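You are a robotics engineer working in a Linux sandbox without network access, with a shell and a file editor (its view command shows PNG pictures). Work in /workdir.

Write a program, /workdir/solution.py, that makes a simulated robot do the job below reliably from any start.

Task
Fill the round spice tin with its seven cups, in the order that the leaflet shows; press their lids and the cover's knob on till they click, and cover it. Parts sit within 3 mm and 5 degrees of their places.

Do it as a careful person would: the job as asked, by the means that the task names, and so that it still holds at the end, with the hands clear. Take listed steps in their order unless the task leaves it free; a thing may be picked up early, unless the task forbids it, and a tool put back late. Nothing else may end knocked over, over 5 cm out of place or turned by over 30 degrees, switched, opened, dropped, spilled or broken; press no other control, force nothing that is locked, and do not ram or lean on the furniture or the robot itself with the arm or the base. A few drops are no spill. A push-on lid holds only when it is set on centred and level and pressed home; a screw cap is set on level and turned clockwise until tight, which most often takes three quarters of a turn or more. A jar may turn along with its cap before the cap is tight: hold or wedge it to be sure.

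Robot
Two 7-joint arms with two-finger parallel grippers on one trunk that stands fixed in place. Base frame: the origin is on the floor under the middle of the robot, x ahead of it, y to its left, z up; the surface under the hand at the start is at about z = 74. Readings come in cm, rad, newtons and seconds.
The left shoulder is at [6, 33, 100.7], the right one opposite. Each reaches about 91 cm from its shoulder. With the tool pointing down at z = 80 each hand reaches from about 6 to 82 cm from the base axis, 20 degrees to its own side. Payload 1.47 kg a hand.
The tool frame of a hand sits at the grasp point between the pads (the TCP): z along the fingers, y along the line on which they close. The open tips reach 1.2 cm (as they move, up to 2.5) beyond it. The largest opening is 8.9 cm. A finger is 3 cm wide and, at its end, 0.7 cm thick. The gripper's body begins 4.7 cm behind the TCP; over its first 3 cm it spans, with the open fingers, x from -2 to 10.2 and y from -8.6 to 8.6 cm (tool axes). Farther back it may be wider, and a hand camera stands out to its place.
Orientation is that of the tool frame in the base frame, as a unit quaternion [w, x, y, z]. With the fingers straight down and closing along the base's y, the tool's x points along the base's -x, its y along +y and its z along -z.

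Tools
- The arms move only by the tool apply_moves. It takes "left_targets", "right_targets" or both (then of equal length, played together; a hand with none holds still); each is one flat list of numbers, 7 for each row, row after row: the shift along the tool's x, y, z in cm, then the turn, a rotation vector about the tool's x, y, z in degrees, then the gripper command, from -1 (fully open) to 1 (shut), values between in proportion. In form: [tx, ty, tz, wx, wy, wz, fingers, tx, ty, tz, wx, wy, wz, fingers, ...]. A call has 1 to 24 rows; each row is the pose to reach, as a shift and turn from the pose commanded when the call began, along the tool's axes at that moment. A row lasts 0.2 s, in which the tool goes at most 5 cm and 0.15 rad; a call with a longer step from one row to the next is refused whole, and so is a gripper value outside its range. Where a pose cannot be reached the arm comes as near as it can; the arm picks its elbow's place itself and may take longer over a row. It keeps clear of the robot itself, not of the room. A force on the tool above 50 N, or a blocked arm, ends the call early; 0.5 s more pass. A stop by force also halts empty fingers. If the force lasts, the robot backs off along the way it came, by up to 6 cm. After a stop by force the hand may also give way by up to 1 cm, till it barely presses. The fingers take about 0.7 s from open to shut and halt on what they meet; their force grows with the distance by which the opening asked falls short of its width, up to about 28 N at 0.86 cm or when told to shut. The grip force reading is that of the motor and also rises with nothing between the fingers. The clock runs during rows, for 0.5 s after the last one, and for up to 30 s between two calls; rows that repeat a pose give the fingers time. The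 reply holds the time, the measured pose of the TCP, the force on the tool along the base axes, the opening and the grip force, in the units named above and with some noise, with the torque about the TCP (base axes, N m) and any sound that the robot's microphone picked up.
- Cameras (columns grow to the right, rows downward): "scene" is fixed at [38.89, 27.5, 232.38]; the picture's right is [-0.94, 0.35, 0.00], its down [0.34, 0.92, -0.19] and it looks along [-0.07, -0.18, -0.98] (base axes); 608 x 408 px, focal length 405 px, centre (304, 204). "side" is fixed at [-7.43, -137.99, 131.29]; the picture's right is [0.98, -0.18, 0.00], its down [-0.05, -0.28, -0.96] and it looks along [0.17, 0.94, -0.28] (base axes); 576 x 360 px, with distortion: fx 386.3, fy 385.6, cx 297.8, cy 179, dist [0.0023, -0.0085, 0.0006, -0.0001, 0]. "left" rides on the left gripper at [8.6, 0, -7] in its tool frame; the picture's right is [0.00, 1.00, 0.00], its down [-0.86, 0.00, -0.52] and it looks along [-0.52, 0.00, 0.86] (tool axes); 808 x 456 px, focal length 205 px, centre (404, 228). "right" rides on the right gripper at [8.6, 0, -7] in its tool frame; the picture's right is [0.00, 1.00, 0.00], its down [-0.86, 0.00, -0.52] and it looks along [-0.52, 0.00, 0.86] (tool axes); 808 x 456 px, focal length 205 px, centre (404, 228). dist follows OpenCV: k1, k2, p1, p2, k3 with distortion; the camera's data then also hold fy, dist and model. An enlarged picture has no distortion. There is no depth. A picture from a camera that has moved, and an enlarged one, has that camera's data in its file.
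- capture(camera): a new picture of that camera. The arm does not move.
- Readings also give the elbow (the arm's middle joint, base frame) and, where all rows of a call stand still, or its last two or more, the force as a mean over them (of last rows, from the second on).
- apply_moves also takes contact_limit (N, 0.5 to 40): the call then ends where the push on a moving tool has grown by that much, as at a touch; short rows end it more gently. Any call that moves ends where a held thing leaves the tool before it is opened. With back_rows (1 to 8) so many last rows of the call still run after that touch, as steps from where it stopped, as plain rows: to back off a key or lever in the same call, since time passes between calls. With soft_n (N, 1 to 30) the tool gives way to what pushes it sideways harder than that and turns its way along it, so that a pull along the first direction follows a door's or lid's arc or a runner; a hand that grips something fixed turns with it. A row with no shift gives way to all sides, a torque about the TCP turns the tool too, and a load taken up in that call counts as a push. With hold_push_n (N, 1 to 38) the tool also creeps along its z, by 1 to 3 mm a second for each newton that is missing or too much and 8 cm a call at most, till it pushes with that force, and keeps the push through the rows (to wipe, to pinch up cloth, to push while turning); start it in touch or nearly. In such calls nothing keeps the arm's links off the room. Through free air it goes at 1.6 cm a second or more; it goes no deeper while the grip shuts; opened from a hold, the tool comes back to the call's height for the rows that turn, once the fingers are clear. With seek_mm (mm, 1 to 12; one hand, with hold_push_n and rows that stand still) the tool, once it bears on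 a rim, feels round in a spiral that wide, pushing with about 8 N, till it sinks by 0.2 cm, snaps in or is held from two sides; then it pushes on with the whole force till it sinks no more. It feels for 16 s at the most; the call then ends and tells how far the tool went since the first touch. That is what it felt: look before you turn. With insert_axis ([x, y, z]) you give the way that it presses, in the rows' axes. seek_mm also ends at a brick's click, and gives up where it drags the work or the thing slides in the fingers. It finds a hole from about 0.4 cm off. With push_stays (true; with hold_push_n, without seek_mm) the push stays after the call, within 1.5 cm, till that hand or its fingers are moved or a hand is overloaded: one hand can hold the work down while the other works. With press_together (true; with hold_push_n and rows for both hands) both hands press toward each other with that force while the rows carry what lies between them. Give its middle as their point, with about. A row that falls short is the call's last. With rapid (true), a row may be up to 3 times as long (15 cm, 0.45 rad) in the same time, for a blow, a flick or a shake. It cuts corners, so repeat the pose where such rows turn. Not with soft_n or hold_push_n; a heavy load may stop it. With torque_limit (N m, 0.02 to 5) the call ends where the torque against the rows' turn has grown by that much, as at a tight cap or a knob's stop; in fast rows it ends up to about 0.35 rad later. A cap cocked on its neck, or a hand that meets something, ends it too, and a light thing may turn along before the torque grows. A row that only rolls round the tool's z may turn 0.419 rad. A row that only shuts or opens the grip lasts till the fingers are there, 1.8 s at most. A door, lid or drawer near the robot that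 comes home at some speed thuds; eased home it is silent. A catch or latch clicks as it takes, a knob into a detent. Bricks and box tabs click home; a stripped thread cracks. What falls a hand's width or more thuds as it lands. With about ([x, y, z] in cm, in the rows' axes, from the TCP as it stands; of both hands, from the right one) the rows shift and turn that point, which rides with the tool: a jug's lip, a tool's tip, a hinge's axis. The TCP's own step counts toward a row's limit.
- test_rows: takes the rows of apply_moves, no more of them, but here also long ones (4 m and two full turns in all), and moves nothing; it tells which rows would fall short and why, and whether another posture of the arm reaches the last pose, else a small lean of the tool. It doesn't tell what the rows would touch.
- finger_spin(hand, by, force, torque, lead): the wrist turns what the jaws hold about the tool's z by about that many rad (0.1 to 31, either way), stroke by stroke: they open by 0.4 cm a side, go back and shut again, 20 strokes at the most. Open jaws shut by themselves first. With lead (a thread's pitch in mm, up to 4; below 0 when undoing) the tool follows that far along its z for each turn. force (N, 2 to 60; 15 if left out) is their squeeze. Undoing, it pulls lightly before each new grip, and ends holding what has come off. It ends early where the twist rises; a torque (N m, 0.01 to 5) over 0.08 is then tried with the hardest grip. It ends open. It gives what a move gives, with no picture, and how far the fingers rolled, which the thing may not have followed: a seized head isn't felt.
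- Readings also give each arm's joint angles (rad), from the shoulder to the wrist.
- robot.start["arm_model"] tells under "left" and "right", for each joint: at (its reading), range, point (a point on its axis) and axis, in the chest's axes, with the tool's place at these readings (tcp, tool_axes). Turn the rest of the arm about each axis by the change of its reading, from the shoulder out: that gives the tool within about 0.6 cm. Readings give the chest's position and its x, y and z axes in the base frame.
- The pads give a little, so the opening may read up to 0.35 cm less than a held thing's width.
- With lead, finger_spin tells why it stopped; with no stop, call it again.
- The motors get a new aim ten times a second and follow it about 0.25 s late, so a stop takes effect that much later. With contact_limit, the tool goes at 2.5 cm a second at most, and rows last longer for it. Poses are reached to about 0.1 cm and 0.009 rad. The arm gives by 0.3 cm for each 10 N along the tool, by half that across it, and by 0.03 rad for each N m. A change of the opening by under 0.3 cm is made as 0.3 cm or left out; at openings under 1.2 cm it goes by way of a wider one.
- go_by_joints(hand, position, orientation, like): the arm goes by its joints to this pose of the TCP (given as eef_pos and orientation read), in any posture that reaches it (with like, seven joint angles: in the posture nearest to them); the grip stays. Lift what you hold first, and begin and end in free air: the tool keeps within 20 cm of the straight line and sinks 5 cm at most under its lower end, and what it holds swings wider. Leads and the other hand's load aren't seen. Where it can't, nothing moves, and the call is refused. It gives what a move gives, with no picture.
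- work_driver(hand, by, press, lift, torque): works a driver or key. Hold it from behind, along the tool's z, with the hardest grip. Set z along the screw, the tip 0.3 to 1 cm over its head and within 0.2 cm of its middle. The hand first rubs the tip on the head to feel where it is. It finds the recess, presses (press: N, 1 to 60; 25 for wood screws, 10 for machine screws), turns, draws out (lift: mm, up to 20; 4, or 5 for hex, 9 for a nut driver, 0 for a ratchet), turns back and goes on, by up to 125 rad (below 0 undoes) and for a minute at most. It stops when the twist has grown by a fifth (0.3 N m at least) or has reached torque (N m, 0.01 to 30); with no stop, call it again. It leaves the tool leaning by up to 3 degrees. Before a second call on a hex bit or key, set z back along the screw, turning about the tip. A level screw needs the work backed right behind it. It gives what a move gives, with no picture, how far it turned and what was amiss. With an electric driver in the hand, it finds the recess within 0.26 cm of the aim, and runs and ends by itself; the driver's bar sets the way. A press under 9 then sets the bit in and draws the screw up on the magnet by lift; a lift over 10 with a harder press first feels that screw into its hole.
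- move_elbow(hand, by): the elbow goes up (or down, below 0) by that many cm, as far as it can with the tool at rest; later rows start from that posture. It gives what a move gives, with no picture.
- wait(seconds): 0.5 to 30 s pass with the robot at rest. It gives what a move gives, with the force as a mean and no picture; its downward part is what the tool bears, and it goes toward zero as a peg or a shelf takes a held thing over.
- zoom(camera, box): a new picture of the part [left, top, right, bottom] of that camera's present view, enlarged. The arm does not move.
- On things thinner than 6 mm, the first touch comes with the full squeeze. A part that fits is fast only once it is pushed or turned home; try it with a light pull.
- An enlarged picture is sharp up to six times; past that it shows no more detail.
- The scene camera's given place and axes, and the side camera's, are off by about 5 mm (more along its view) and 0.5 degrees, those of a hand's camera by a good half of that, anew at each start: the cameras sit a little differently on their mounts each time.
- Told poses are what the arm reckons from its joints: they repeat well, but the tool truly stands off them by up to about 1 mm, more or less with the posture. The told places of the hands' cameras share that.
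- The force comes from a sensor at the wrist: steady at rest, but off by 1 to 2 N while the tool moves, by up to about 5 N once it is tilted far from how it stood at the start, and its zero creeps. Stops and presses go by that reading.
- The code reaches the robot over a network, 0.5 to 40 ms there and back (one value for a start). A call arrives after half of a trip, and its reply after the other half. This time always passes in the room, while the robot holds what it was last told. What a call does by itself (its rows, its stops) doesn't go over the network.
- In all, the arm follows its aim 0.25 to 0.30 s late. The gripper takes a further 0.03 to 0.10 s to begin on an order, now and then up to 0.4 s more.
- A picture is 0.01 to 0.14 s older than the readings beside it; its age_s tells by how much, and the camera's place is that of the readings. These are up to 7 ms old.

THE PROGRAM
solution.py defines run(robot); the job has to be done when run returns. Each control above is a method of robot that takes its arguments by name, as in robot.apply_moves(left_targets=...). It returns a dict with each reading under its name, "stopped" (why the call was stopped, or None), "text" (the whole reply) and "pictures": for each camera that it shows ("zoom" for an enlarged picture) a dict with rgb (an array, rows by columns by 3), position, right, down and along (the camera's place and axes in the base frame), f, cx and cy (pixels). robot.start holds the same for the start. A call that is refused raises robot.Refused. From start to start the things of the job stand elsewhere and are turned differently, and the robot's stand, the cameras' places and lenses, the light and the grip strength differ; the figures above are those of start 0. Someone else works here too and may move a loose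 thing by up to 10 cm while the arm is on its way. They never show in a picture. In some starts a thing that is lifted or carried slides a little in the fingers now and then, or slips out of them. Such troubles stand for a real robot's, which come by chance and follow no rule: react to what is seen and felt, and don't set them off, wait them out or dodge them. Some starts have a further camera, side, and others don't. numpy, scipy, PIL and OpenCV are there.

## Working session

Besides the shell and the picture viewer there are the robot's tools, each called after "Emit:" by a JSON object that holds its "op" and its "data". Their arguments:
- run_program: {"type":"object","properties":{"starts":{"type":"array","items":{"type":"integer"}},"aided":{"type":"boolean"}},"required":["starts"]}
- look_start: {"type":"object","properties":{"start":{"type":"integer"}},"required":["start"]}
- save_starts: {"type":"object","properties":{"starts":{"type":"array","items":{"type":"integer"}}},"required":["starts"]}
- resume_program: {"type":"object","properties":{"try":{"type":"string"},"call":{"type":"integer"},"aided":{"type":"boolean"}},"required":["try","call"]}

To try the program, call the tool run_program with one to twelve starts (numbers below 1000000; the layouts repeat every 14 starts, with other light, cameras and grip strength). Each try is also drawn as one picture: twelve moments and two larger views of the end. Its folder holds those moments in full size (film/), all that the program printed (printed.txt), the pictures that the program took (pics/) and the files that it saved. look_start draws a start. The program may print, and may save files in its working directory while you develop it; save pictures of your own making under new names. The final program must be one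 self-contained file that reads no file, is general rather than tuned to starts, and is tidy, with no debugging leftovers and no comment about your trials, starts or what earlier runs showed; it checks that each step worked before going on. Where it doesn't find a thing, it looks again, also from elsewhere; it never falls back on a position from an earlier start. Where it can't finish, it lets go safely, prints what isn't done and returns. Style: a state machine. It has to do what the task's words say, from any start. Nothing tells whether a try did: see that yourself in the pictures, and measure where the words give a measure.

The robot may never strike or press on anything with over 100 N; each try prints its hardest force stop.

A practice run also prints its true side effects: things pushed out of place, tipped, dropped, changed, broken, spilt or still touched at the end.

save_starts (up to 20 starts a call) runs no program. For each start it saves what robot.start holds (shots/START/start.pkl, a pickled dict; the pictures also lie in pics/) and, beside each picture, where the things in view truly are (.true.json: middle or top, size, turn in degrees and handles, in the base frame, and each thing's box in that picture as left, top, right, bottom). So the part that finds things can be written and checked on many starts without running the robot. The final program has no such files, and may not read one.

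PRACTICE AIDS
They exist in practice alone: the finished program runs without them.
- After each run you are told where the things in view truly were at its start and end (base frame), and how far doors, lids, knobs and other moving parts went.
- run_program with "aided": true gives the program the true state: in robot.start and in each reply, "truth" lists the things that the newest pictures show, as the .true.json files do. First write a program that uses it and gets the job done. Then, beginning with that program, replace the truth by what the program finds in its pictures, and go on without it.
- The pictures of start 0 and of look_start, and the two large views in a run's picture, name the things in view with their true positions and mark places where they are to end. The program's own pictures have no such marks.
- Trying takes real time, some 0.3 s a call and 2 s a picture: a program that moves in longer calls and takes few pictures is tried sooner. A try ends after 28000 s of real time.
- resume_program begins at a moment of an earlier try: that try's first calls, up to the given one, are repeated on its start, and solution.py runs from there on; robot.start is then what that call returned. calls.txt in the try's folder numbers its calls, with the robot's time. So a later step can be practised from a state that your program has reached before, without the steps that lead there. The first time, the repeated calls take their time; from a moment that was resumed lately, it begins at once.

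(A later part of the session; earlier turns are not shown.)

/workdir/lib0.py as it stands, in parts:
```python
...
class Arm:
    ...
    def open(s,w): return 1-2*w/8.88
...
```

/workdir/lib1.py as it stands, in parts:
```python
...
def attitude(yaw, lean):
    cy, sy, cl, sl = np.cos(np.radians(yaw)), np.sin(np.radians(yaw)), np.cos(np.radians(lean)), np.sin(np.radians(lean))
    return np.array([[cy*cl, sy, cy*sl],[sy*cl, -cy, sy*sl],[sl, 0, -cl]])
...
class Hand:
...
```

View /workdir/tmp/g.png

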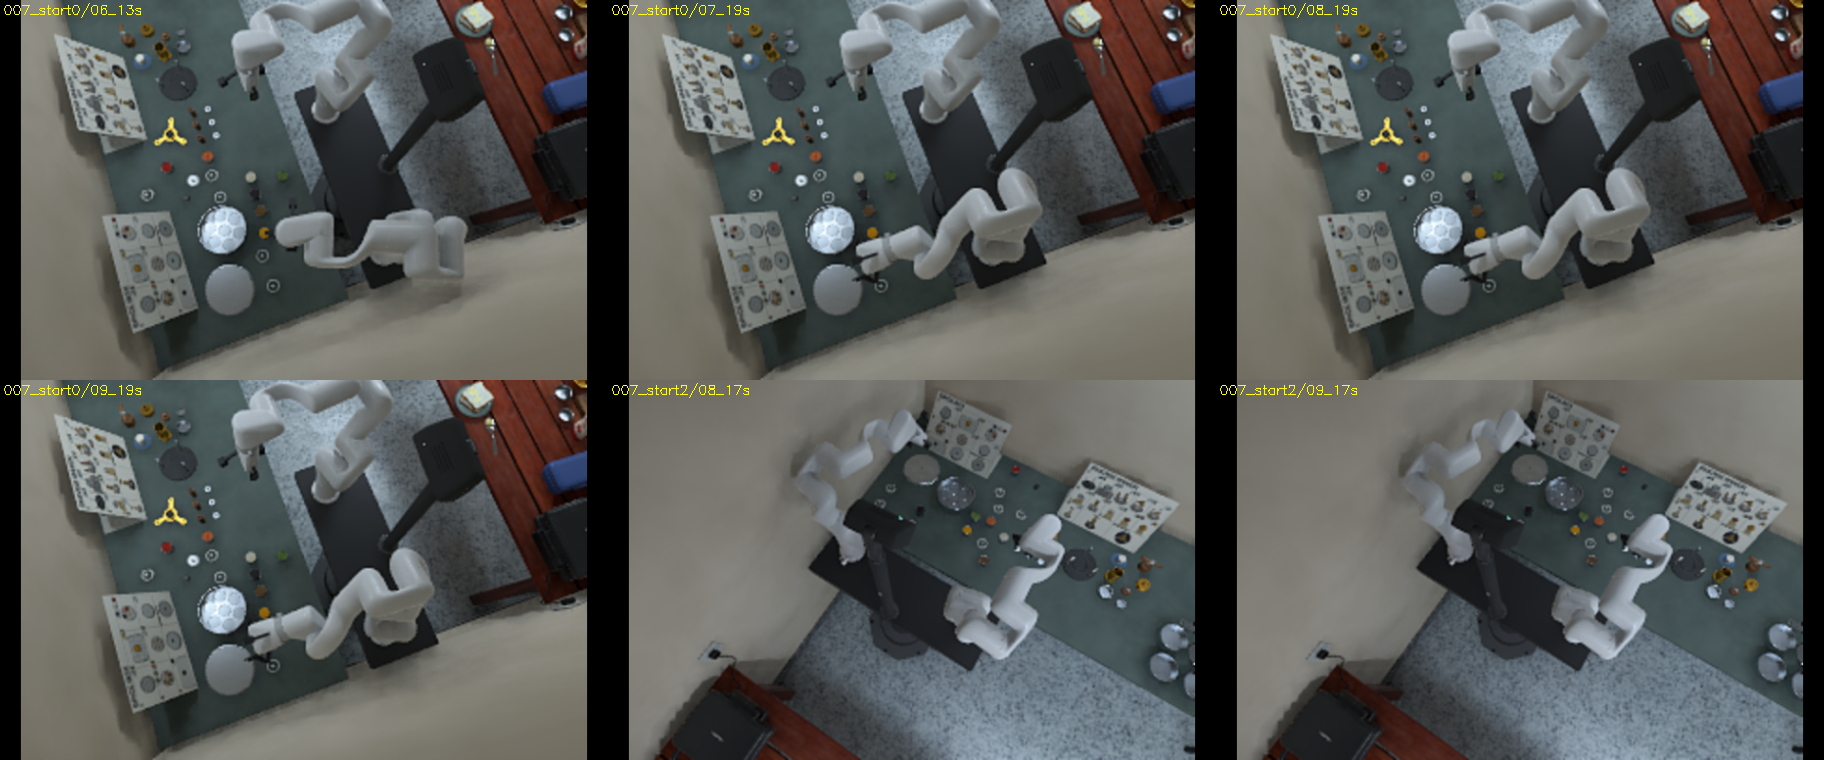

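View /workdir/tmp/g2.png

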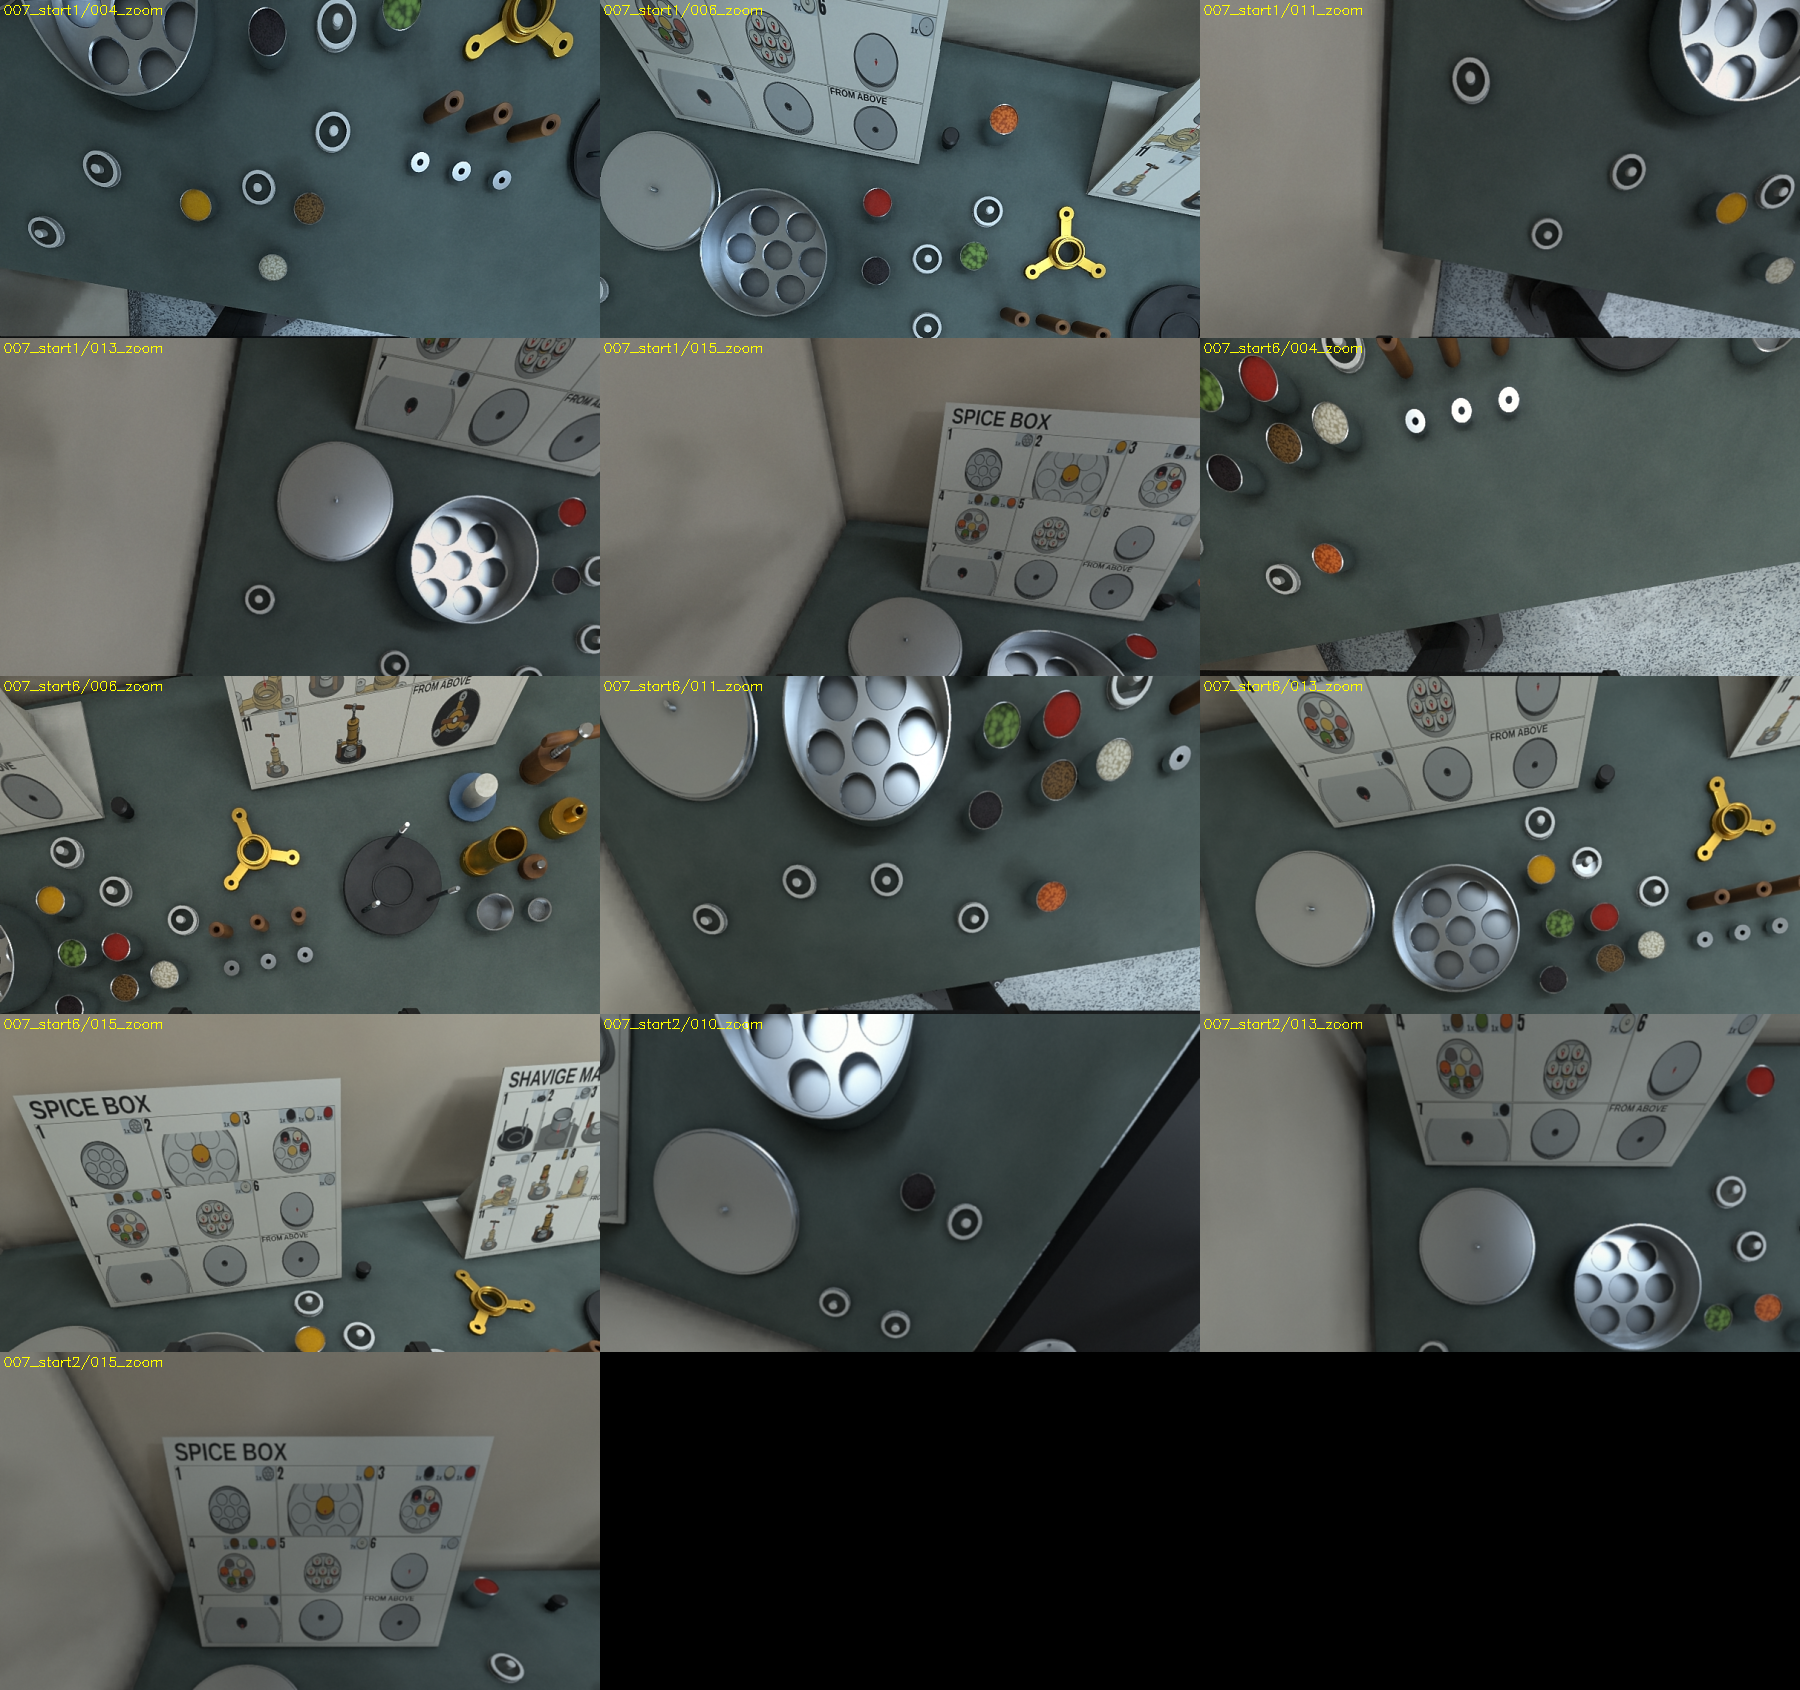

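```bash
cd /workdir; cat > tmp/kin.py <<'E'
import sys;sys.path.insert(0,'.')
import pickle,re,numpy as np
from lib1 import *
np.set_printoptions(precision=2,suppress=True,linewidth=170)
class Kin:
    def __init__(s,m):
        s.q0=np.array(m['at']);s.pt=np.array(m['point'])+[0,0,100.7];s.ax=np.array(m['axis']);s.ax/=np.linalg.norm(s.ax,axis=1)[:,None]
        s.tcp=np.array(m['tcp'])+[0,0,100.7];s.R=np.array(m['tool_axes']).T;s.rng=np.array(m['range'])
    def fk(s,q):
        R=np.eye(3);t=np.zeros(3);P=[];A=[]
        for i in range(7):
            P.append(R@s.pt[i]+t);A.append(R@s.ax[i])
            Q=cv2.Rodrigues(A[-1]*(q[i]-s.q0[i]))[0];R=Q@R;t=Q@(t-P[-1])+P[-1]
        return R@s.tcp+t,R@s.R,np.array(P),np.array(A)
    def step(s,q,p,R,W=np.ones(7)):
        for it in range(20):
            t,Q,P,A=s.fk(q)
            e=np.r_[(p-t)/100,Rotation.from_matrix(R@Q.T).as_rotvec()]
            if np.linalg.norm(e)<1e-5:break
            J=np.vstack([np.cross(A,t-P).T/100,A.T])
            q=q+W*(J.T@np.linalg.solve(J@(W[:,None]*J.T)+1e-5*np.eye(6),e))
        return q
if __name__=='__main__':
  for st in (1,3,4,6):
    d=pickle.load(open(f'shots/{st}/start.pkl','rb'))
    class Rb: start=d
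    log=[l for l in open(f'runs/007_start{st}/printed.txt')]
    plan={'right':[([40,-22,110],0,10),([60,-22,110],0,28),([35,-40,105],0,5)],'left':[([40,28,110],0,10),([55,25,110],0,28),([58,20,103],0,65)]}
    for n in plan:
        K=Kin(d['arm_model'][n]);H=Hand(Rb,n);q=K.q0.copy();p0,y0,l0=H.pos,H.yaw,H.lean
        for (p,y,l),line in zip(plan[n],[x for x in log if f' {n} p' in x]):
            for t in np.linspace(0,1,25)[1:]: q=K.step(q,p0+(np.array(p)-p0)*t,attitude(y0+(y-y0)*t,l0+(l-l0)*t))
            qq=np.array(re.search(r'q=\[(.*?)\]',line).group(1).split(),float)
            print(st,n,q,qq,K.fk(q)[2][3],K.fk(qq)[2][3]);p0,y0,l0=np.array(p),y,l;q=qq
E
python3 tmp/kin.py
```

```text
1 right [ 0.65 -0.56 -0.22  2.2  -0.2   1.33  0.49] [ 0.65 -0.56 -0.22  2.2  -0.19  1.34  0.49] [ -2.2  -40.7  128.26] [ -2.24 -40.7  128.25]
1 right [ 0.63 -0.12 -0.37  1.96 -0.22  0.83  0.36] [ 0.58 -0.11 -0.33  1.95 -0.2   0.83  0.35] [  8.26 -33.71 130.37] [  8.37 -33.47 130.37]
1 right [ 0.38 -0.8  -0.44  2.41 -0.32  1.4   0.09] [ 0.42 -0.81 -0.46  2.41 -0.34  1.4   0.12] [ -9.52 -41.59 124.6 ] [ -9.46 -42.45 124.31]
1 left [ 0.19 -0.6  -0.02  2.24 -0.04  1.32  0.18] [ 0.18 -0.6  -0.01  2.24 -0.04  1.32  0.18] [ -5.88  35.35 127.9 ] [ -6.01  35.23 127.85]
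1 left [ 0.16 -0.3   0.03  2.15 -0.11  0.82  0.25] [ 0.15 -0.3   0.04  2.14 -0.11  0.82  0.25] [  2.45  33.43 130.25] [  2.36  33.33 130.24]
1 left [-1.18 -0.66  1.23  2.58 -0.61 -0.48  1.12] [-1.18 -0.66  1.23  2.57 -0.65 -0.48  1.15] [  4.21  15.78 124.91] [  4.26  15.78 124.92]
3 right [ 0.61 -0.55 -0.19  2.2  -0.18  1.33  0.47] [ 0.59 -0.55 -0.18  2.2  -0.17  1.33  0.46] [ -2.52 -40.1  128.32] [ -2.54 -39.84 128.38]
3 right [ 0.56 -0.12 -0.31  1.96 -0.2   0.83  0.35] [ 0.52 -0.11 -0.28  1.96 -0.19  0.83  0.34] [  8.19 -33.5  130.38] [  8.28 -33.36 130.38]
3 right [ 0.34 -0.78 -0.41  2.41 -0.29  1.39  0.07] [ 0.37 -0.8  -0.43  2.41 -0.31  1.39  0.09] [ -9.6  -40.64 124.87] [ -9.7  -41.43 124.54]
3 left [ 0.29 -0.6  -0.09  2.24 -0.09  1.33  0.23] [ 0.26 -0.6  -0.07  2.25 -0.08  1.32  0.22] [ -5.56  36.88 127.86] [ -5.72  36.49 127.84]
3 left [ 0.25 -0.3  -0.05  2.14 -0.15  0.82  0.27] [ 0.24 -0.3  -0.04  2.14 -0.14  0.82  0.27] [  2.61  34.14 130.25] [  2.5   34.06 130.24]
3 left [-1.24 -0.74  1.23  2.55 -0.77 -0.53  1.31] [-1.26 -0.78  1.22  2.53 -0.85 -0.55  1.41] [  4.59  13.92 123.51] [  4.78  13.08 122.79]
4 right [-0.01 -0.57  0.26  2.2   0.1   1.32  0.21] [-0.01 -0.57  0.26  2.2   0.1   1.32  0.2 ] [ -5.46 -31.5  128.13] [ -5.52 -31.54 128.11]
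4 right [-0.1  -0.12  0.32  1.96 -0.09  0.82  0.27] [-0.1  -0.12  0.32  1.96 -0.09  0.82  0.27] [  7.7  -31.51 130.38] [  7.6  -31.5  130.39]
4 right [-0.19 -0.7  -0.05  2.42 -0.01  1.33 -0.22] [-0.18 -0.7  -0.06  2.42 -0.02  1.33 -0.22] [ -8.66 -30.45 126.48] [ -8.68 -30.65 126.49]
4 left [-0.02 -0.6   0.13  2.24  0.06  1.32  0.09] [-0.02 -0.6   0.13  2.24  0.06  1.33  0.09] [ -6.3   32.15 127.8 ] [ -6.24  32.08 127.82]
4 left [-0.05 -0.31  0.22  2.15 -0.02  0.81  0.18] [-0.05 -0.3   0.22  2.14 -0.03  0.82  0.19] [  2.15  31.65 130.19] [  2.3   31.67 130.21]
4 left [-1.1  -0.55  1.25  2.61 -0.31 -0.44  0.8 ] [-1.11 -0.57  1.25  2.61 -0.36 -0.44  0.86] [  4.02  18.23 126.48] [  4.05  17.87 126.27]
6 right [-0.01 -0.57  0.26  2.2   0.11  1.32  0.21] [-0.01 -0.57  0.26  2.21  0.11  1.32  0.2 ] [ -5.46 -31.49 128.13] [ -5.53 -31.53 128.1 ]
6 right [-0.11 -0.12  0.32  1.96 -0.09  0.82  0.27] [-0.1  -0.11  0.32  1.96 -0.1   0.82  0.27] [  7.7  -31.49 130.38] [  7.89 -31.53 130.37]
6 right [-0.19 -0.7  -0.05  2.42 -0.01  1.33 -0.22] [-0.18 -0.7  -0.06  2.42 -0.02  1.33 -0.22] [ -8.67 -30.46 126.48] [ -8.68 -30.64 126.49]
6 left [ 0.71 -0.66 -0.37  2.23 -0.3   1.37  0.43] [ 0.71 -0.65 -0.37  2.23 -0.3   1.37  0.43] [ -3.37  43.57 126.91] [ -3.26  43.46 126.99]
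6 left [ 0.74 -0.34 -0.48  2.13 -0.36  0.86  0.43] [ 0.75 -0.33 -0.48  2.13 -0.36  0.87  0.43] [  3.73  38.38 129.89] [  3.93  38.25 129.93]
6 left [ 0.32 -0.19 -0.1   2.35 -2.16  0.26  2.26] [ 0.28 -0.19 -0.05  2.34 -2.16  0.25  2.26] [  5.84  33.59 130.46] [  5.7   33.36 130.47]
```

```bash
cd /workdir; cat > tmp/kin2.py <<'E'
import sys;sys.path.insert(0,'.');sys.path.insert(0,'tmp')
from kin import *
d=pickle.load(open(f'shots/0/start.pkl','rb'))
K=Kin(d['arm_model']['left'])
def swivel(q):
    t,R,P,A=K.fk(q);a=P[4]-P[0];a/=np.linalg.norm(a);e=P[3]-P[0];s=np.cross(a,[0,0,1]);s/=np.linalg.norm(s);u=np.cross(s,a)
    return np.degrees(np.arctan2(e@s,e@u))
def house(q):
    t,R,P,A=K.fk(q);return P[3]+11*A[3]
def setsw(q,phi):
    p,R=K.fk(q)[:2]
    for i in range(400):
        t,Q,P,A=K.fk(q);J=np.vstack([np.cross(A,t-P).T/100,A.T]);n=np.linalg.svd(J)[2][-1]
        s=swivel(q)
        if abs(s-phi)<.5:break
        dn=(swivel(q+.01*n)-s)/.01
        q=K.step(q+n*np.clip((phi-s)/dn,-.08,.08),p,R)
    return q
def path(q,a,b):
    out=[]
    for t in np.linspace(0,1,15)[1:]:
        x=np.array(a)+(np.array(b)-a)*t;q=K.step(q,x[:3],attitude(x[3],x[4]));out.append(q)
    return out
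rng=np.random.default_rng(0)
q=K.q0.copy();a=[37.86,10.07,109.2,-180,0]
print(swivel(q),house(q))
qq=np.array([0.38,-0.37,0.04,2.05,0.08,1.47,-1.55]);print('contact',swivel(qq),house(qq))
for phi in (25,35,45):
    q=setsw(K.q0.copy(),phi);a=[37.86,10.07,109.2,-180,0];print('phi',phi,q,house(q))
    for i in range(16):
        if i%2: b=[65+rng.uniform(-6,6),3+rng.uniform(-6,6),84,-26+rng.uniform(-90,90),rng.choice([0,15])]
        else:
            p=[rng.uniform(32,55),rng.uniform(-15,36)];b=[*p,80,np.degrees(np.arctan2(p[1]-33,p[0]-6))+rng.uniform(-90,90),0]
        Q=path(q,a,b);q=Q[-1];a=b
        print(np.round(b),q,'sw %.0f..%.0f'%(min(map(swivel,Q)),swivel(q)),'hy %.1f'%max(house(x)[1] for x in Q),K.fk(q)[2][3]) if i%3==0 or i>13 else 0
E
python3 tmp/kin2.py
```

```text
-2.0778676138551906 [ 10.49  44.31 130.  ]
contact 1.2560576626064637 [  5.08  44.98 130.07]
phi 25 [-0.36 -0.44  0.77  1.96  0.3   1.51 -2.79] [  2.66  36.27 132.08]
[  47.   -1.   80. -123.    0.] [-0.06  0.61  0.83  1.95 -0.6   0.84 -1.04] sw -25..-25 hy 41.1 [ 25.89  30.23 122.66]
[69. -3. 84. 38. 15.] [ 0.53  1.03  0.14  0.87 -0.4   1.19  1.41] sw -7..-7 hy 38.4 [ 29.63  18.3  111.24]
[ 33.  -9.  80. -27.   0.] [ 0.44  0.4   0.58  2.13 -0.33  0.7   0.77] sw -23..-12 hy 35.4 [ 18.68  23.91 126.04]
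[ 67.   5.  84. -46.  15.] [-0.03  0.72  0.55  1.58 -0.37  0.71 -0.19] sw -20..-20 hy 46.0 [ 28.84  31.   119.68]
[ 40.  14.  80. -61.   0.] [-0.21  0.07  0.71  2.53 -0.09  0.56 -0.5 ] sw -10..-3 hy 41.2 [ 12.64  30.94 129.64]
[  37.   17.   80. -102.    0.] [-0.44 -0.1   0.94  2.67  0.15  0.54 -1.42] sw -21..5 hy 42.4 [  8.02  29.25 130.16]
[ 69.   6.  84. -73.  15.] [-0.09  0.85  0.62  1.38 -0.32  0.88 -0.77] sw -26..-26 hy 44.9 [ 31.07  32.17 116.72]
phi 35 [-0.57 -0.54  0.89  1.95  0.41  1.55 -2.9 ] [  0.32  32.74 131.92]
[ 52. -12.  80. -74.   0.] [-1.71 -1.13  2.04  1.34  1.01  1.27 -0.99] sw 31..54 hy 31.9 [ 14.35   6.34 110.98]
[ 60.   4.  84. -62.   0.] [-1.87 -1.03  1.95  1.49  0.98  1.29 -1.11] sw 41..54 hy 20.0 [ 18.25   9.39 114.07]
[42. 34. 80.  1.  0.] [-1.54 -0.91  1.55  2.54  1.14  1.05 -0.81] sw 53..53 hy 16.6 [ 10.53   9.82 118.82]
[65.  3. 84. 25.  0.] [-2.03 -1.21  1.87  1.19  1.12  1.45  0.44] sw 61..65 hy 15.0 [ 22.95  10.21 109.61]
[ 54. -14.  80.  21.   0.] [-1.79 -1.28  1.92  1.11  1.15  1.4   0.7 ] sw 65..65 hy 12.2 [ 16.98   6.12 107.26]
[ 52.  27.  80. -11.   0.] [-1.76 -0.99  1.74  2.15  1.14  1.14 -0.81] sw 49..56 hy 22.3 [ 15.74   9.41 116.01]
[62.  7. 84. 50. 15.] [-1.72 -1.31  1.68  1.54  1.11  1.29  0.82] sw 57..75 hy 15.1 [ 15.39   5.65 107.74]
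phi 45 [-0.73 -0.66  0.95  1.94  0.52  1.61 -3.  ] [ -1.62  29.02 131.24]
[ 38.  12.  80. -43.   0.] [-1.04 -1.23  1.53  2.45  1.32  1.34 -1.07] sw 48..71 hy 27.6 [ -3.51   6.65 110.75]
[68.  3. 84. 51. 15.] [-2.07 -1.18  2.05  1.1   0.76  1.24  1.09] sw -14..56 hy 49.7 [ 23.46  10.65 109.73]
[38. -3. 80. 22.  0.] [ 0.05  0.42  0.8   2.18 -0.46  0.71  1.55] sw -21..-17 hy 37.0 [ 20.97  28.43 126.02]
[ 66.   0.  84. -42.   0.] [ 0.08  1.03  0.8   1.07 -0.69  1.29  0.07] sw -38..-38 hy 43.6 [ 32.64  27.04 112.56]
[35.  6. 80. 31.  0.] [-0.28  0.16  1.01  2.49 -0.25  0.58  1.47] sw -22..-8 hy 39.9 [ 14.3   30.78 129.2 ]
[  32.    4.   80. -124.    0.] [-0.63  0.61  1.45  2.46 -0.89  0.82 -0.68] sw -35..-35 hy 47.6 [ 23.07  39.02 124.33]
[67.  0. 84. 10. 15.] [ 0.15  0.84  0.57  1.36 -0.74  0.95  1.11] sw -34..-24 hy 45.4 [ 30.03  26.49 117.01]
```

```bash
cd /workdir; ls; cat lib1.py; cat exp.py; cat tmp/kin.py; cat vis0.py
```

```text
exp.py
lib0.py
lib1.py
pics
runs
shots
solution.py
start0
tmp
vis0.py
import numpy as np, cv2
from scipy.spatial.transform import Rotation
def attitude(yaw, lean):
    cy, sy, cl, sl = np.cos(np.radians(yaw)), np.sin(np.radians(yaw)), np.cos(np.radians(lean)), np.sin(np.radians(lean))
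    return np.array([[cy*cl, sy, cy*sl],[sy*cl, -cy, sy*sl],[sl, 0, -cl]])
def ext(w):
    s=(3.5465-(4.44-w/2))/5.5
    return 1.2+5.5*np.sqrt(1-s*s)-4.204
class Hand:
    def __init__(s,robot,name):
        s.robot,s.name=robot,name
        m=robot.start['arm_model'][name] if 'arm_model' in robot.start else None
        s.shoulder=np.array([6,33 if name=='left' else -33,100.7]);s.sign=1 if name=='left' else -1
        s.read(robot.start);s.sync();s.opening=s.width
    def read(s,r):
        s.r=r;n=s.name
        s.pos=np.array(r[n+'_eef_pos']);w,x,y,z=r[n+'_orientation'];s.rot=Rotation.from_quat([x,y,z,w]).as_matrix()
        s.force=np.array(r[n+'_ft_force']);s.width=r[n+'_grip_width'];s.q=np.array(r[n+'_joint angles'])
    def heading(s,p): return np.degrees(np.arctan2(p[1]-s.shoulder[1],p[0]-s.shoulder[0]))
    def sync(s):
        s.aim,s.aimrot=s.pos.copy(),s.rot.copy()
        yaw=np.degrees(np.arctan2(s.rot[0,1],-s.rot[1,1]));near=s.heading(s.pos)+s.sign*np.degrees(s.q[6])
        s.yaw=near+(yaw-near+180)%360-180;s.lean=np.degrees(np.arctan2(s.rot[2,0],-s.rot[2,2]))
    def go(s,p=None,yaw=None,lean=None,opening=None,step=4.5,hold=0,quiet=False,**kw):
        p=s.aim if p is None else np.array(p,float);yaw=s.yaw if yaw is None else yaw;lean=s.lean if lean is None else lean
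        if opening is not None:s.opening=opening
        n=int(max(1,np.ceil(np.linalg.norm(p-s.aim)/step),np.ceil(np.hypot(yaw-s.yaw,lean-s.lean)/7.5)))
        P=[(s.aim+(p-s.aim)*k/n,s.yaw+(yaw-s.yaw)*k/n,s.lean+(lean-s.lean)*k/n) for k in range(1,n+1)];P+=[P[-1]]*hold
        for i in range(0,len(P),24):
            rows=[]
            for pp,y,l in P[i:i+24]:
                rows+=[*(s.aimrot.T@(pp-s.aim)),*Rotation.from_matrix(s.aimrot.T@attitude(y,l)).as_rotvec(degrees=True),np.clip(1-2*s.opening/8.88,-1,1)]
            r=s.robot.apply_moves(**{s.name+'_targets':[float(x) for x in rows]},**kw);s.read(r)
            s.aim,s.yaw,s.lean=pp.copy(),y,l;s.aimrot=attitude(y,l)
            if r['stopped'] or 'out of reach' in r['text']: s.sync();break
        if not quiet:
            extra={k:v for k,v in r.items() if not k.startswith(('left_','right_','chest','stopped')) and 'joints allow' not in k and k not in('text','truth','pictures','clock')}
            print(f"t={r['clock']} {s.name} p={s.pos} e={(s.pos-p).round(2)} r={Rotation.from_matrix(attitude(yaw,lean).T@s.rot).as_rotvec(degrees=True).round(1)} f={s.force} w={s.width} q={s.q.round(2)} el={r[s.name+'_elbow']} {(r['stopped'] or '')[:90]} {extra or ''}")
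        return r
    def snap(s,P,mag):
        R=s.rot@np.array([[0,1,0],[-.857,0,-.515],[-.515,0,.857]]).T
        d=(np.array(P)-s.pos-s.rot@[8.6,0,-7])@R
        u,v=404+204.7*d[0]/d[2],228+204.7*d[1]/d[2];w,h=404/mag,228/mag
        u=np.clip(u,w,808-w);v=np.clip(v,h,456-h)
        return s.robot.zoom(camera=s.name,box=[int(u-w),int(v-h),int(u+w),int(v+h)])
def run(robot):
    L=Hand(robot,'left');R=Hand(robot,'right')
    box=[167,0,641,268]
    R.go([40,-22,110],0,10,8.88); robot.zoom(camera='right',box=box)
    R.go([60,-22,110],0,28); robot.zoom(camera='right',box=box)
    R.go([35,-40,105],0,5)
    L.go([40,28,110],0,10,8.88); robot.zoom(camera='left',box=box)
    L.go([55,25,110],0,28); robot.zoom(camera='left',box=box)
    L.go([58,20,103],0,65); robot.zoom(camera='left',box=box)
import sys;sys.path.insert(0,'.')
import pickle,re,numpy as np
from lib1 import *
np.set_printoptions(precision=2,suppress=True,linewidth=170)
class Kin:
    def __init__(s,m):
        s.q0=np.array(m['at']);s.pt=np.array(m['point'])+[0,0,100.7];s.ax=np.array(m['axis']);s.ax/=np.linalg.norm(s.ax,axis=1)[:,None]
        s.tcp=np.array(m['tcp'])+[0,0,100.7];s.R=np.array(m['tool_axes']).T;s.rng=np.array(m['range'])
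    def fk(s,q):
        R=np.eye(3);t=np.zeros(3);P=[];A=[]
        for i in range(7):
            P.append(R@s.pt[i]+t);A.append(R@s.ax[i])
            Q=cv2.Rodrigues(A[-1]*(q[i]-s.q0[i]))[0];R=Q@R;t=Q@(t-P[-1])+P[-1]
        return R@s.tcp+t,R@s.R,np.array(P),np.array(A)
    def step(s,q,p,R,W=np.ones(7)):
        for it in range(20):
            t,Q,P,A=s.fk(q)
            e=np.r_[(p-t)/100,Rotation.from_matrix(R@Q.T).as_rotvec()]
            if np.linalg.norm(e)<1e-5:break
            J=np.vstack([np.cross(A,t-P).T/100,A.T])
            q=q+W*(J.T@np.linalg.solve(J@(W[:,None]*J.T)+1e-5*np.eye(6),e))
        return q
if __name__=='__main__':
  for st in (1,3,4,6):
    d=pickle.load(open(f'shots/{st}/start.pkl','rb'))
    class Rb: start=d
    log=[l for l in open(f'runs/007_start{st}/printed.txt')]
    plan={'right':[([40,-22,110],0,10),([60,-22,110],0,28),([35,-40,105],0,5)],'left':[([40,28,110],0,10),([55,25,110],0,28),([58,20,103],0,65)]}
    for n in plan:
        K=Kin(d['arm_model'][n]);H=Hand(Rb,n);q=K.q0.copy();p0,y0,l0=H.pos,H.yaw,H.lean
        for (p,y,l),line in zip(plan[n],[x for x in log if f' {n} p' in x]):
            for t in np.linspace(0,1,25)[1:]: q=K.step(q,p0+(np.array(p)-p0)*t,attitude(y0+(y-y0)*t,l0+(l-l0)*t))
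            qq=np.array(re.search(r'q=\[(.*?)\]',line).group(1).split(),float)
            print(st,n,q,qq,K.fk(q)[2][3],K.fk(qq)[2][3]);p0,y0,l0=np.array(p),y,l;q=qq
import numpy as np, cv2, json, glob
from scipy.spatial.transform import Rotation as Rot
class V:
    def __init__(s,f):
        d=json.load(open(f[:-4]+'.json'));s.rgb=cv2.imread(f)[:,:,::-1].copy()
        s.c=np.array(d['position']);s.R=np.array([d['right'],d['down'],d['along']]).T
        s.f=d['f'];s.cx=d['cx']-.5;s.cy=d['cy']-.5;s.c0=s.c.copy();s.R0=s.R.copy();s.name=f
        s.g=cv2.cvtColor(s.rgb,cv2.COLOR_RGB2GRAY).astype(np.float32)
    def cal(s,x):
        s.c=s.c0+s.R0@x[:3];s.R=s.R0@Rot.from_rotvec(x[3:6]).as_matrix()
    def proj(s,P):
        d=(np.asarray(P,float)-s.c)@s.R
        return np.stack([s.cx+s.f*d[...,0]/d[...,2],s.cy+s.f*d[...,1]/d[...,2]],-1)
    def plane(s,uv,z):
        uv=np.asarray(uv,float)
        d=np.stack([(uv[...,0]-s.cx)/s.f,(uv[...,1]-s.cy)/s.f,np.ones(uv.shape[:-1])],-1)@s.R.T
        return s.c+d*((z-s.c[2])/d[...,2])[...,None]
    def samp(s,P,im=None):
        uv=s.proj(P).astype(np.float32)
        return cv2.remap(s.rgb if im is None else im,uv[...,0],uv[...,1],cv2.INTER_LINEAR)
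    def top(s,c,half,z,res,im=None):
        hx,hy=np.broadcast_to(half,2)
        X,Y=np.meshgrid(c[0]-np.arange(-hx,hx,res),c[1]-np.arange(-hy,hy,res),indexing='ij')
        return s.samp(np.stack([X,Y,X*0+z],-1),im)
    def polar(s,c,r0,r1,z,n=720,res=.01,im=None):
        a=np.arange(n)*2*np.pi/n;r=np.arange(r0,r1,res)
        return s.samp(np.stack([c[0]+r[:,None]*np.cos(a),c[1]+r[:,None]*np.sin(a),np.zeros((len(r),n))+z],-1),im)
def edges(v,c,r,z,band,n=180,mode='abs',res=.01,sig=1.0,outer=False):
    """edge points (pixels) near circle; mode: +1 brighter outward, -1 darker outward"""
    a=np.arange(n)*2*np.pi/n;rr=np.arange(r-band-.1,r+band+.1,res)
    P=np.stack([c[0]+rr[:,None]*np.cos(a),c[1]+rr[:,None]*np.sin(a),np.zeros((len(rr),n))+z],-1)
    uv=v.proj(P).astype(np.float32)
    g=np.log(cv2.GaussianBlur(v.g,(0,0),sig)+10)
    I=cv2.remap(g,uv[...,0],uv[...,1],cv2.INTER_CUBIC)
    I=cv2.GaussianBlur(I,(1,0),sigmaX=.1,sigmaY=1.5)
    G=np.gradient(I,axis=0)/res
    G=np.abs(G) if mode=='abs' else G*mode
    G[:10]=0;G[-10:]=0
    k=G.argmax(0);j=np.arange(n)
    if outer:
        pk=(G[1:-1]>=G[:-2])&(G[1:-1]>G[2:])&(G[1:-1]>np.maximum(.4*G.max(0),.6))
        k=np.where(pk.any(0),len(pk)-pk[::-1].argmax(0),0)
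    H,W=v.g.shape
    ok=(k>10)&(k<len(rr)-11)&(uv[...,0]>2).all(0)&(uv[...,0]<W-3).all(0)&(uv[...,1]>2).all(0)&(uv[...,1]<H-3).all(0)
    return uv[k,j][ok],G[k,j][ok]
```

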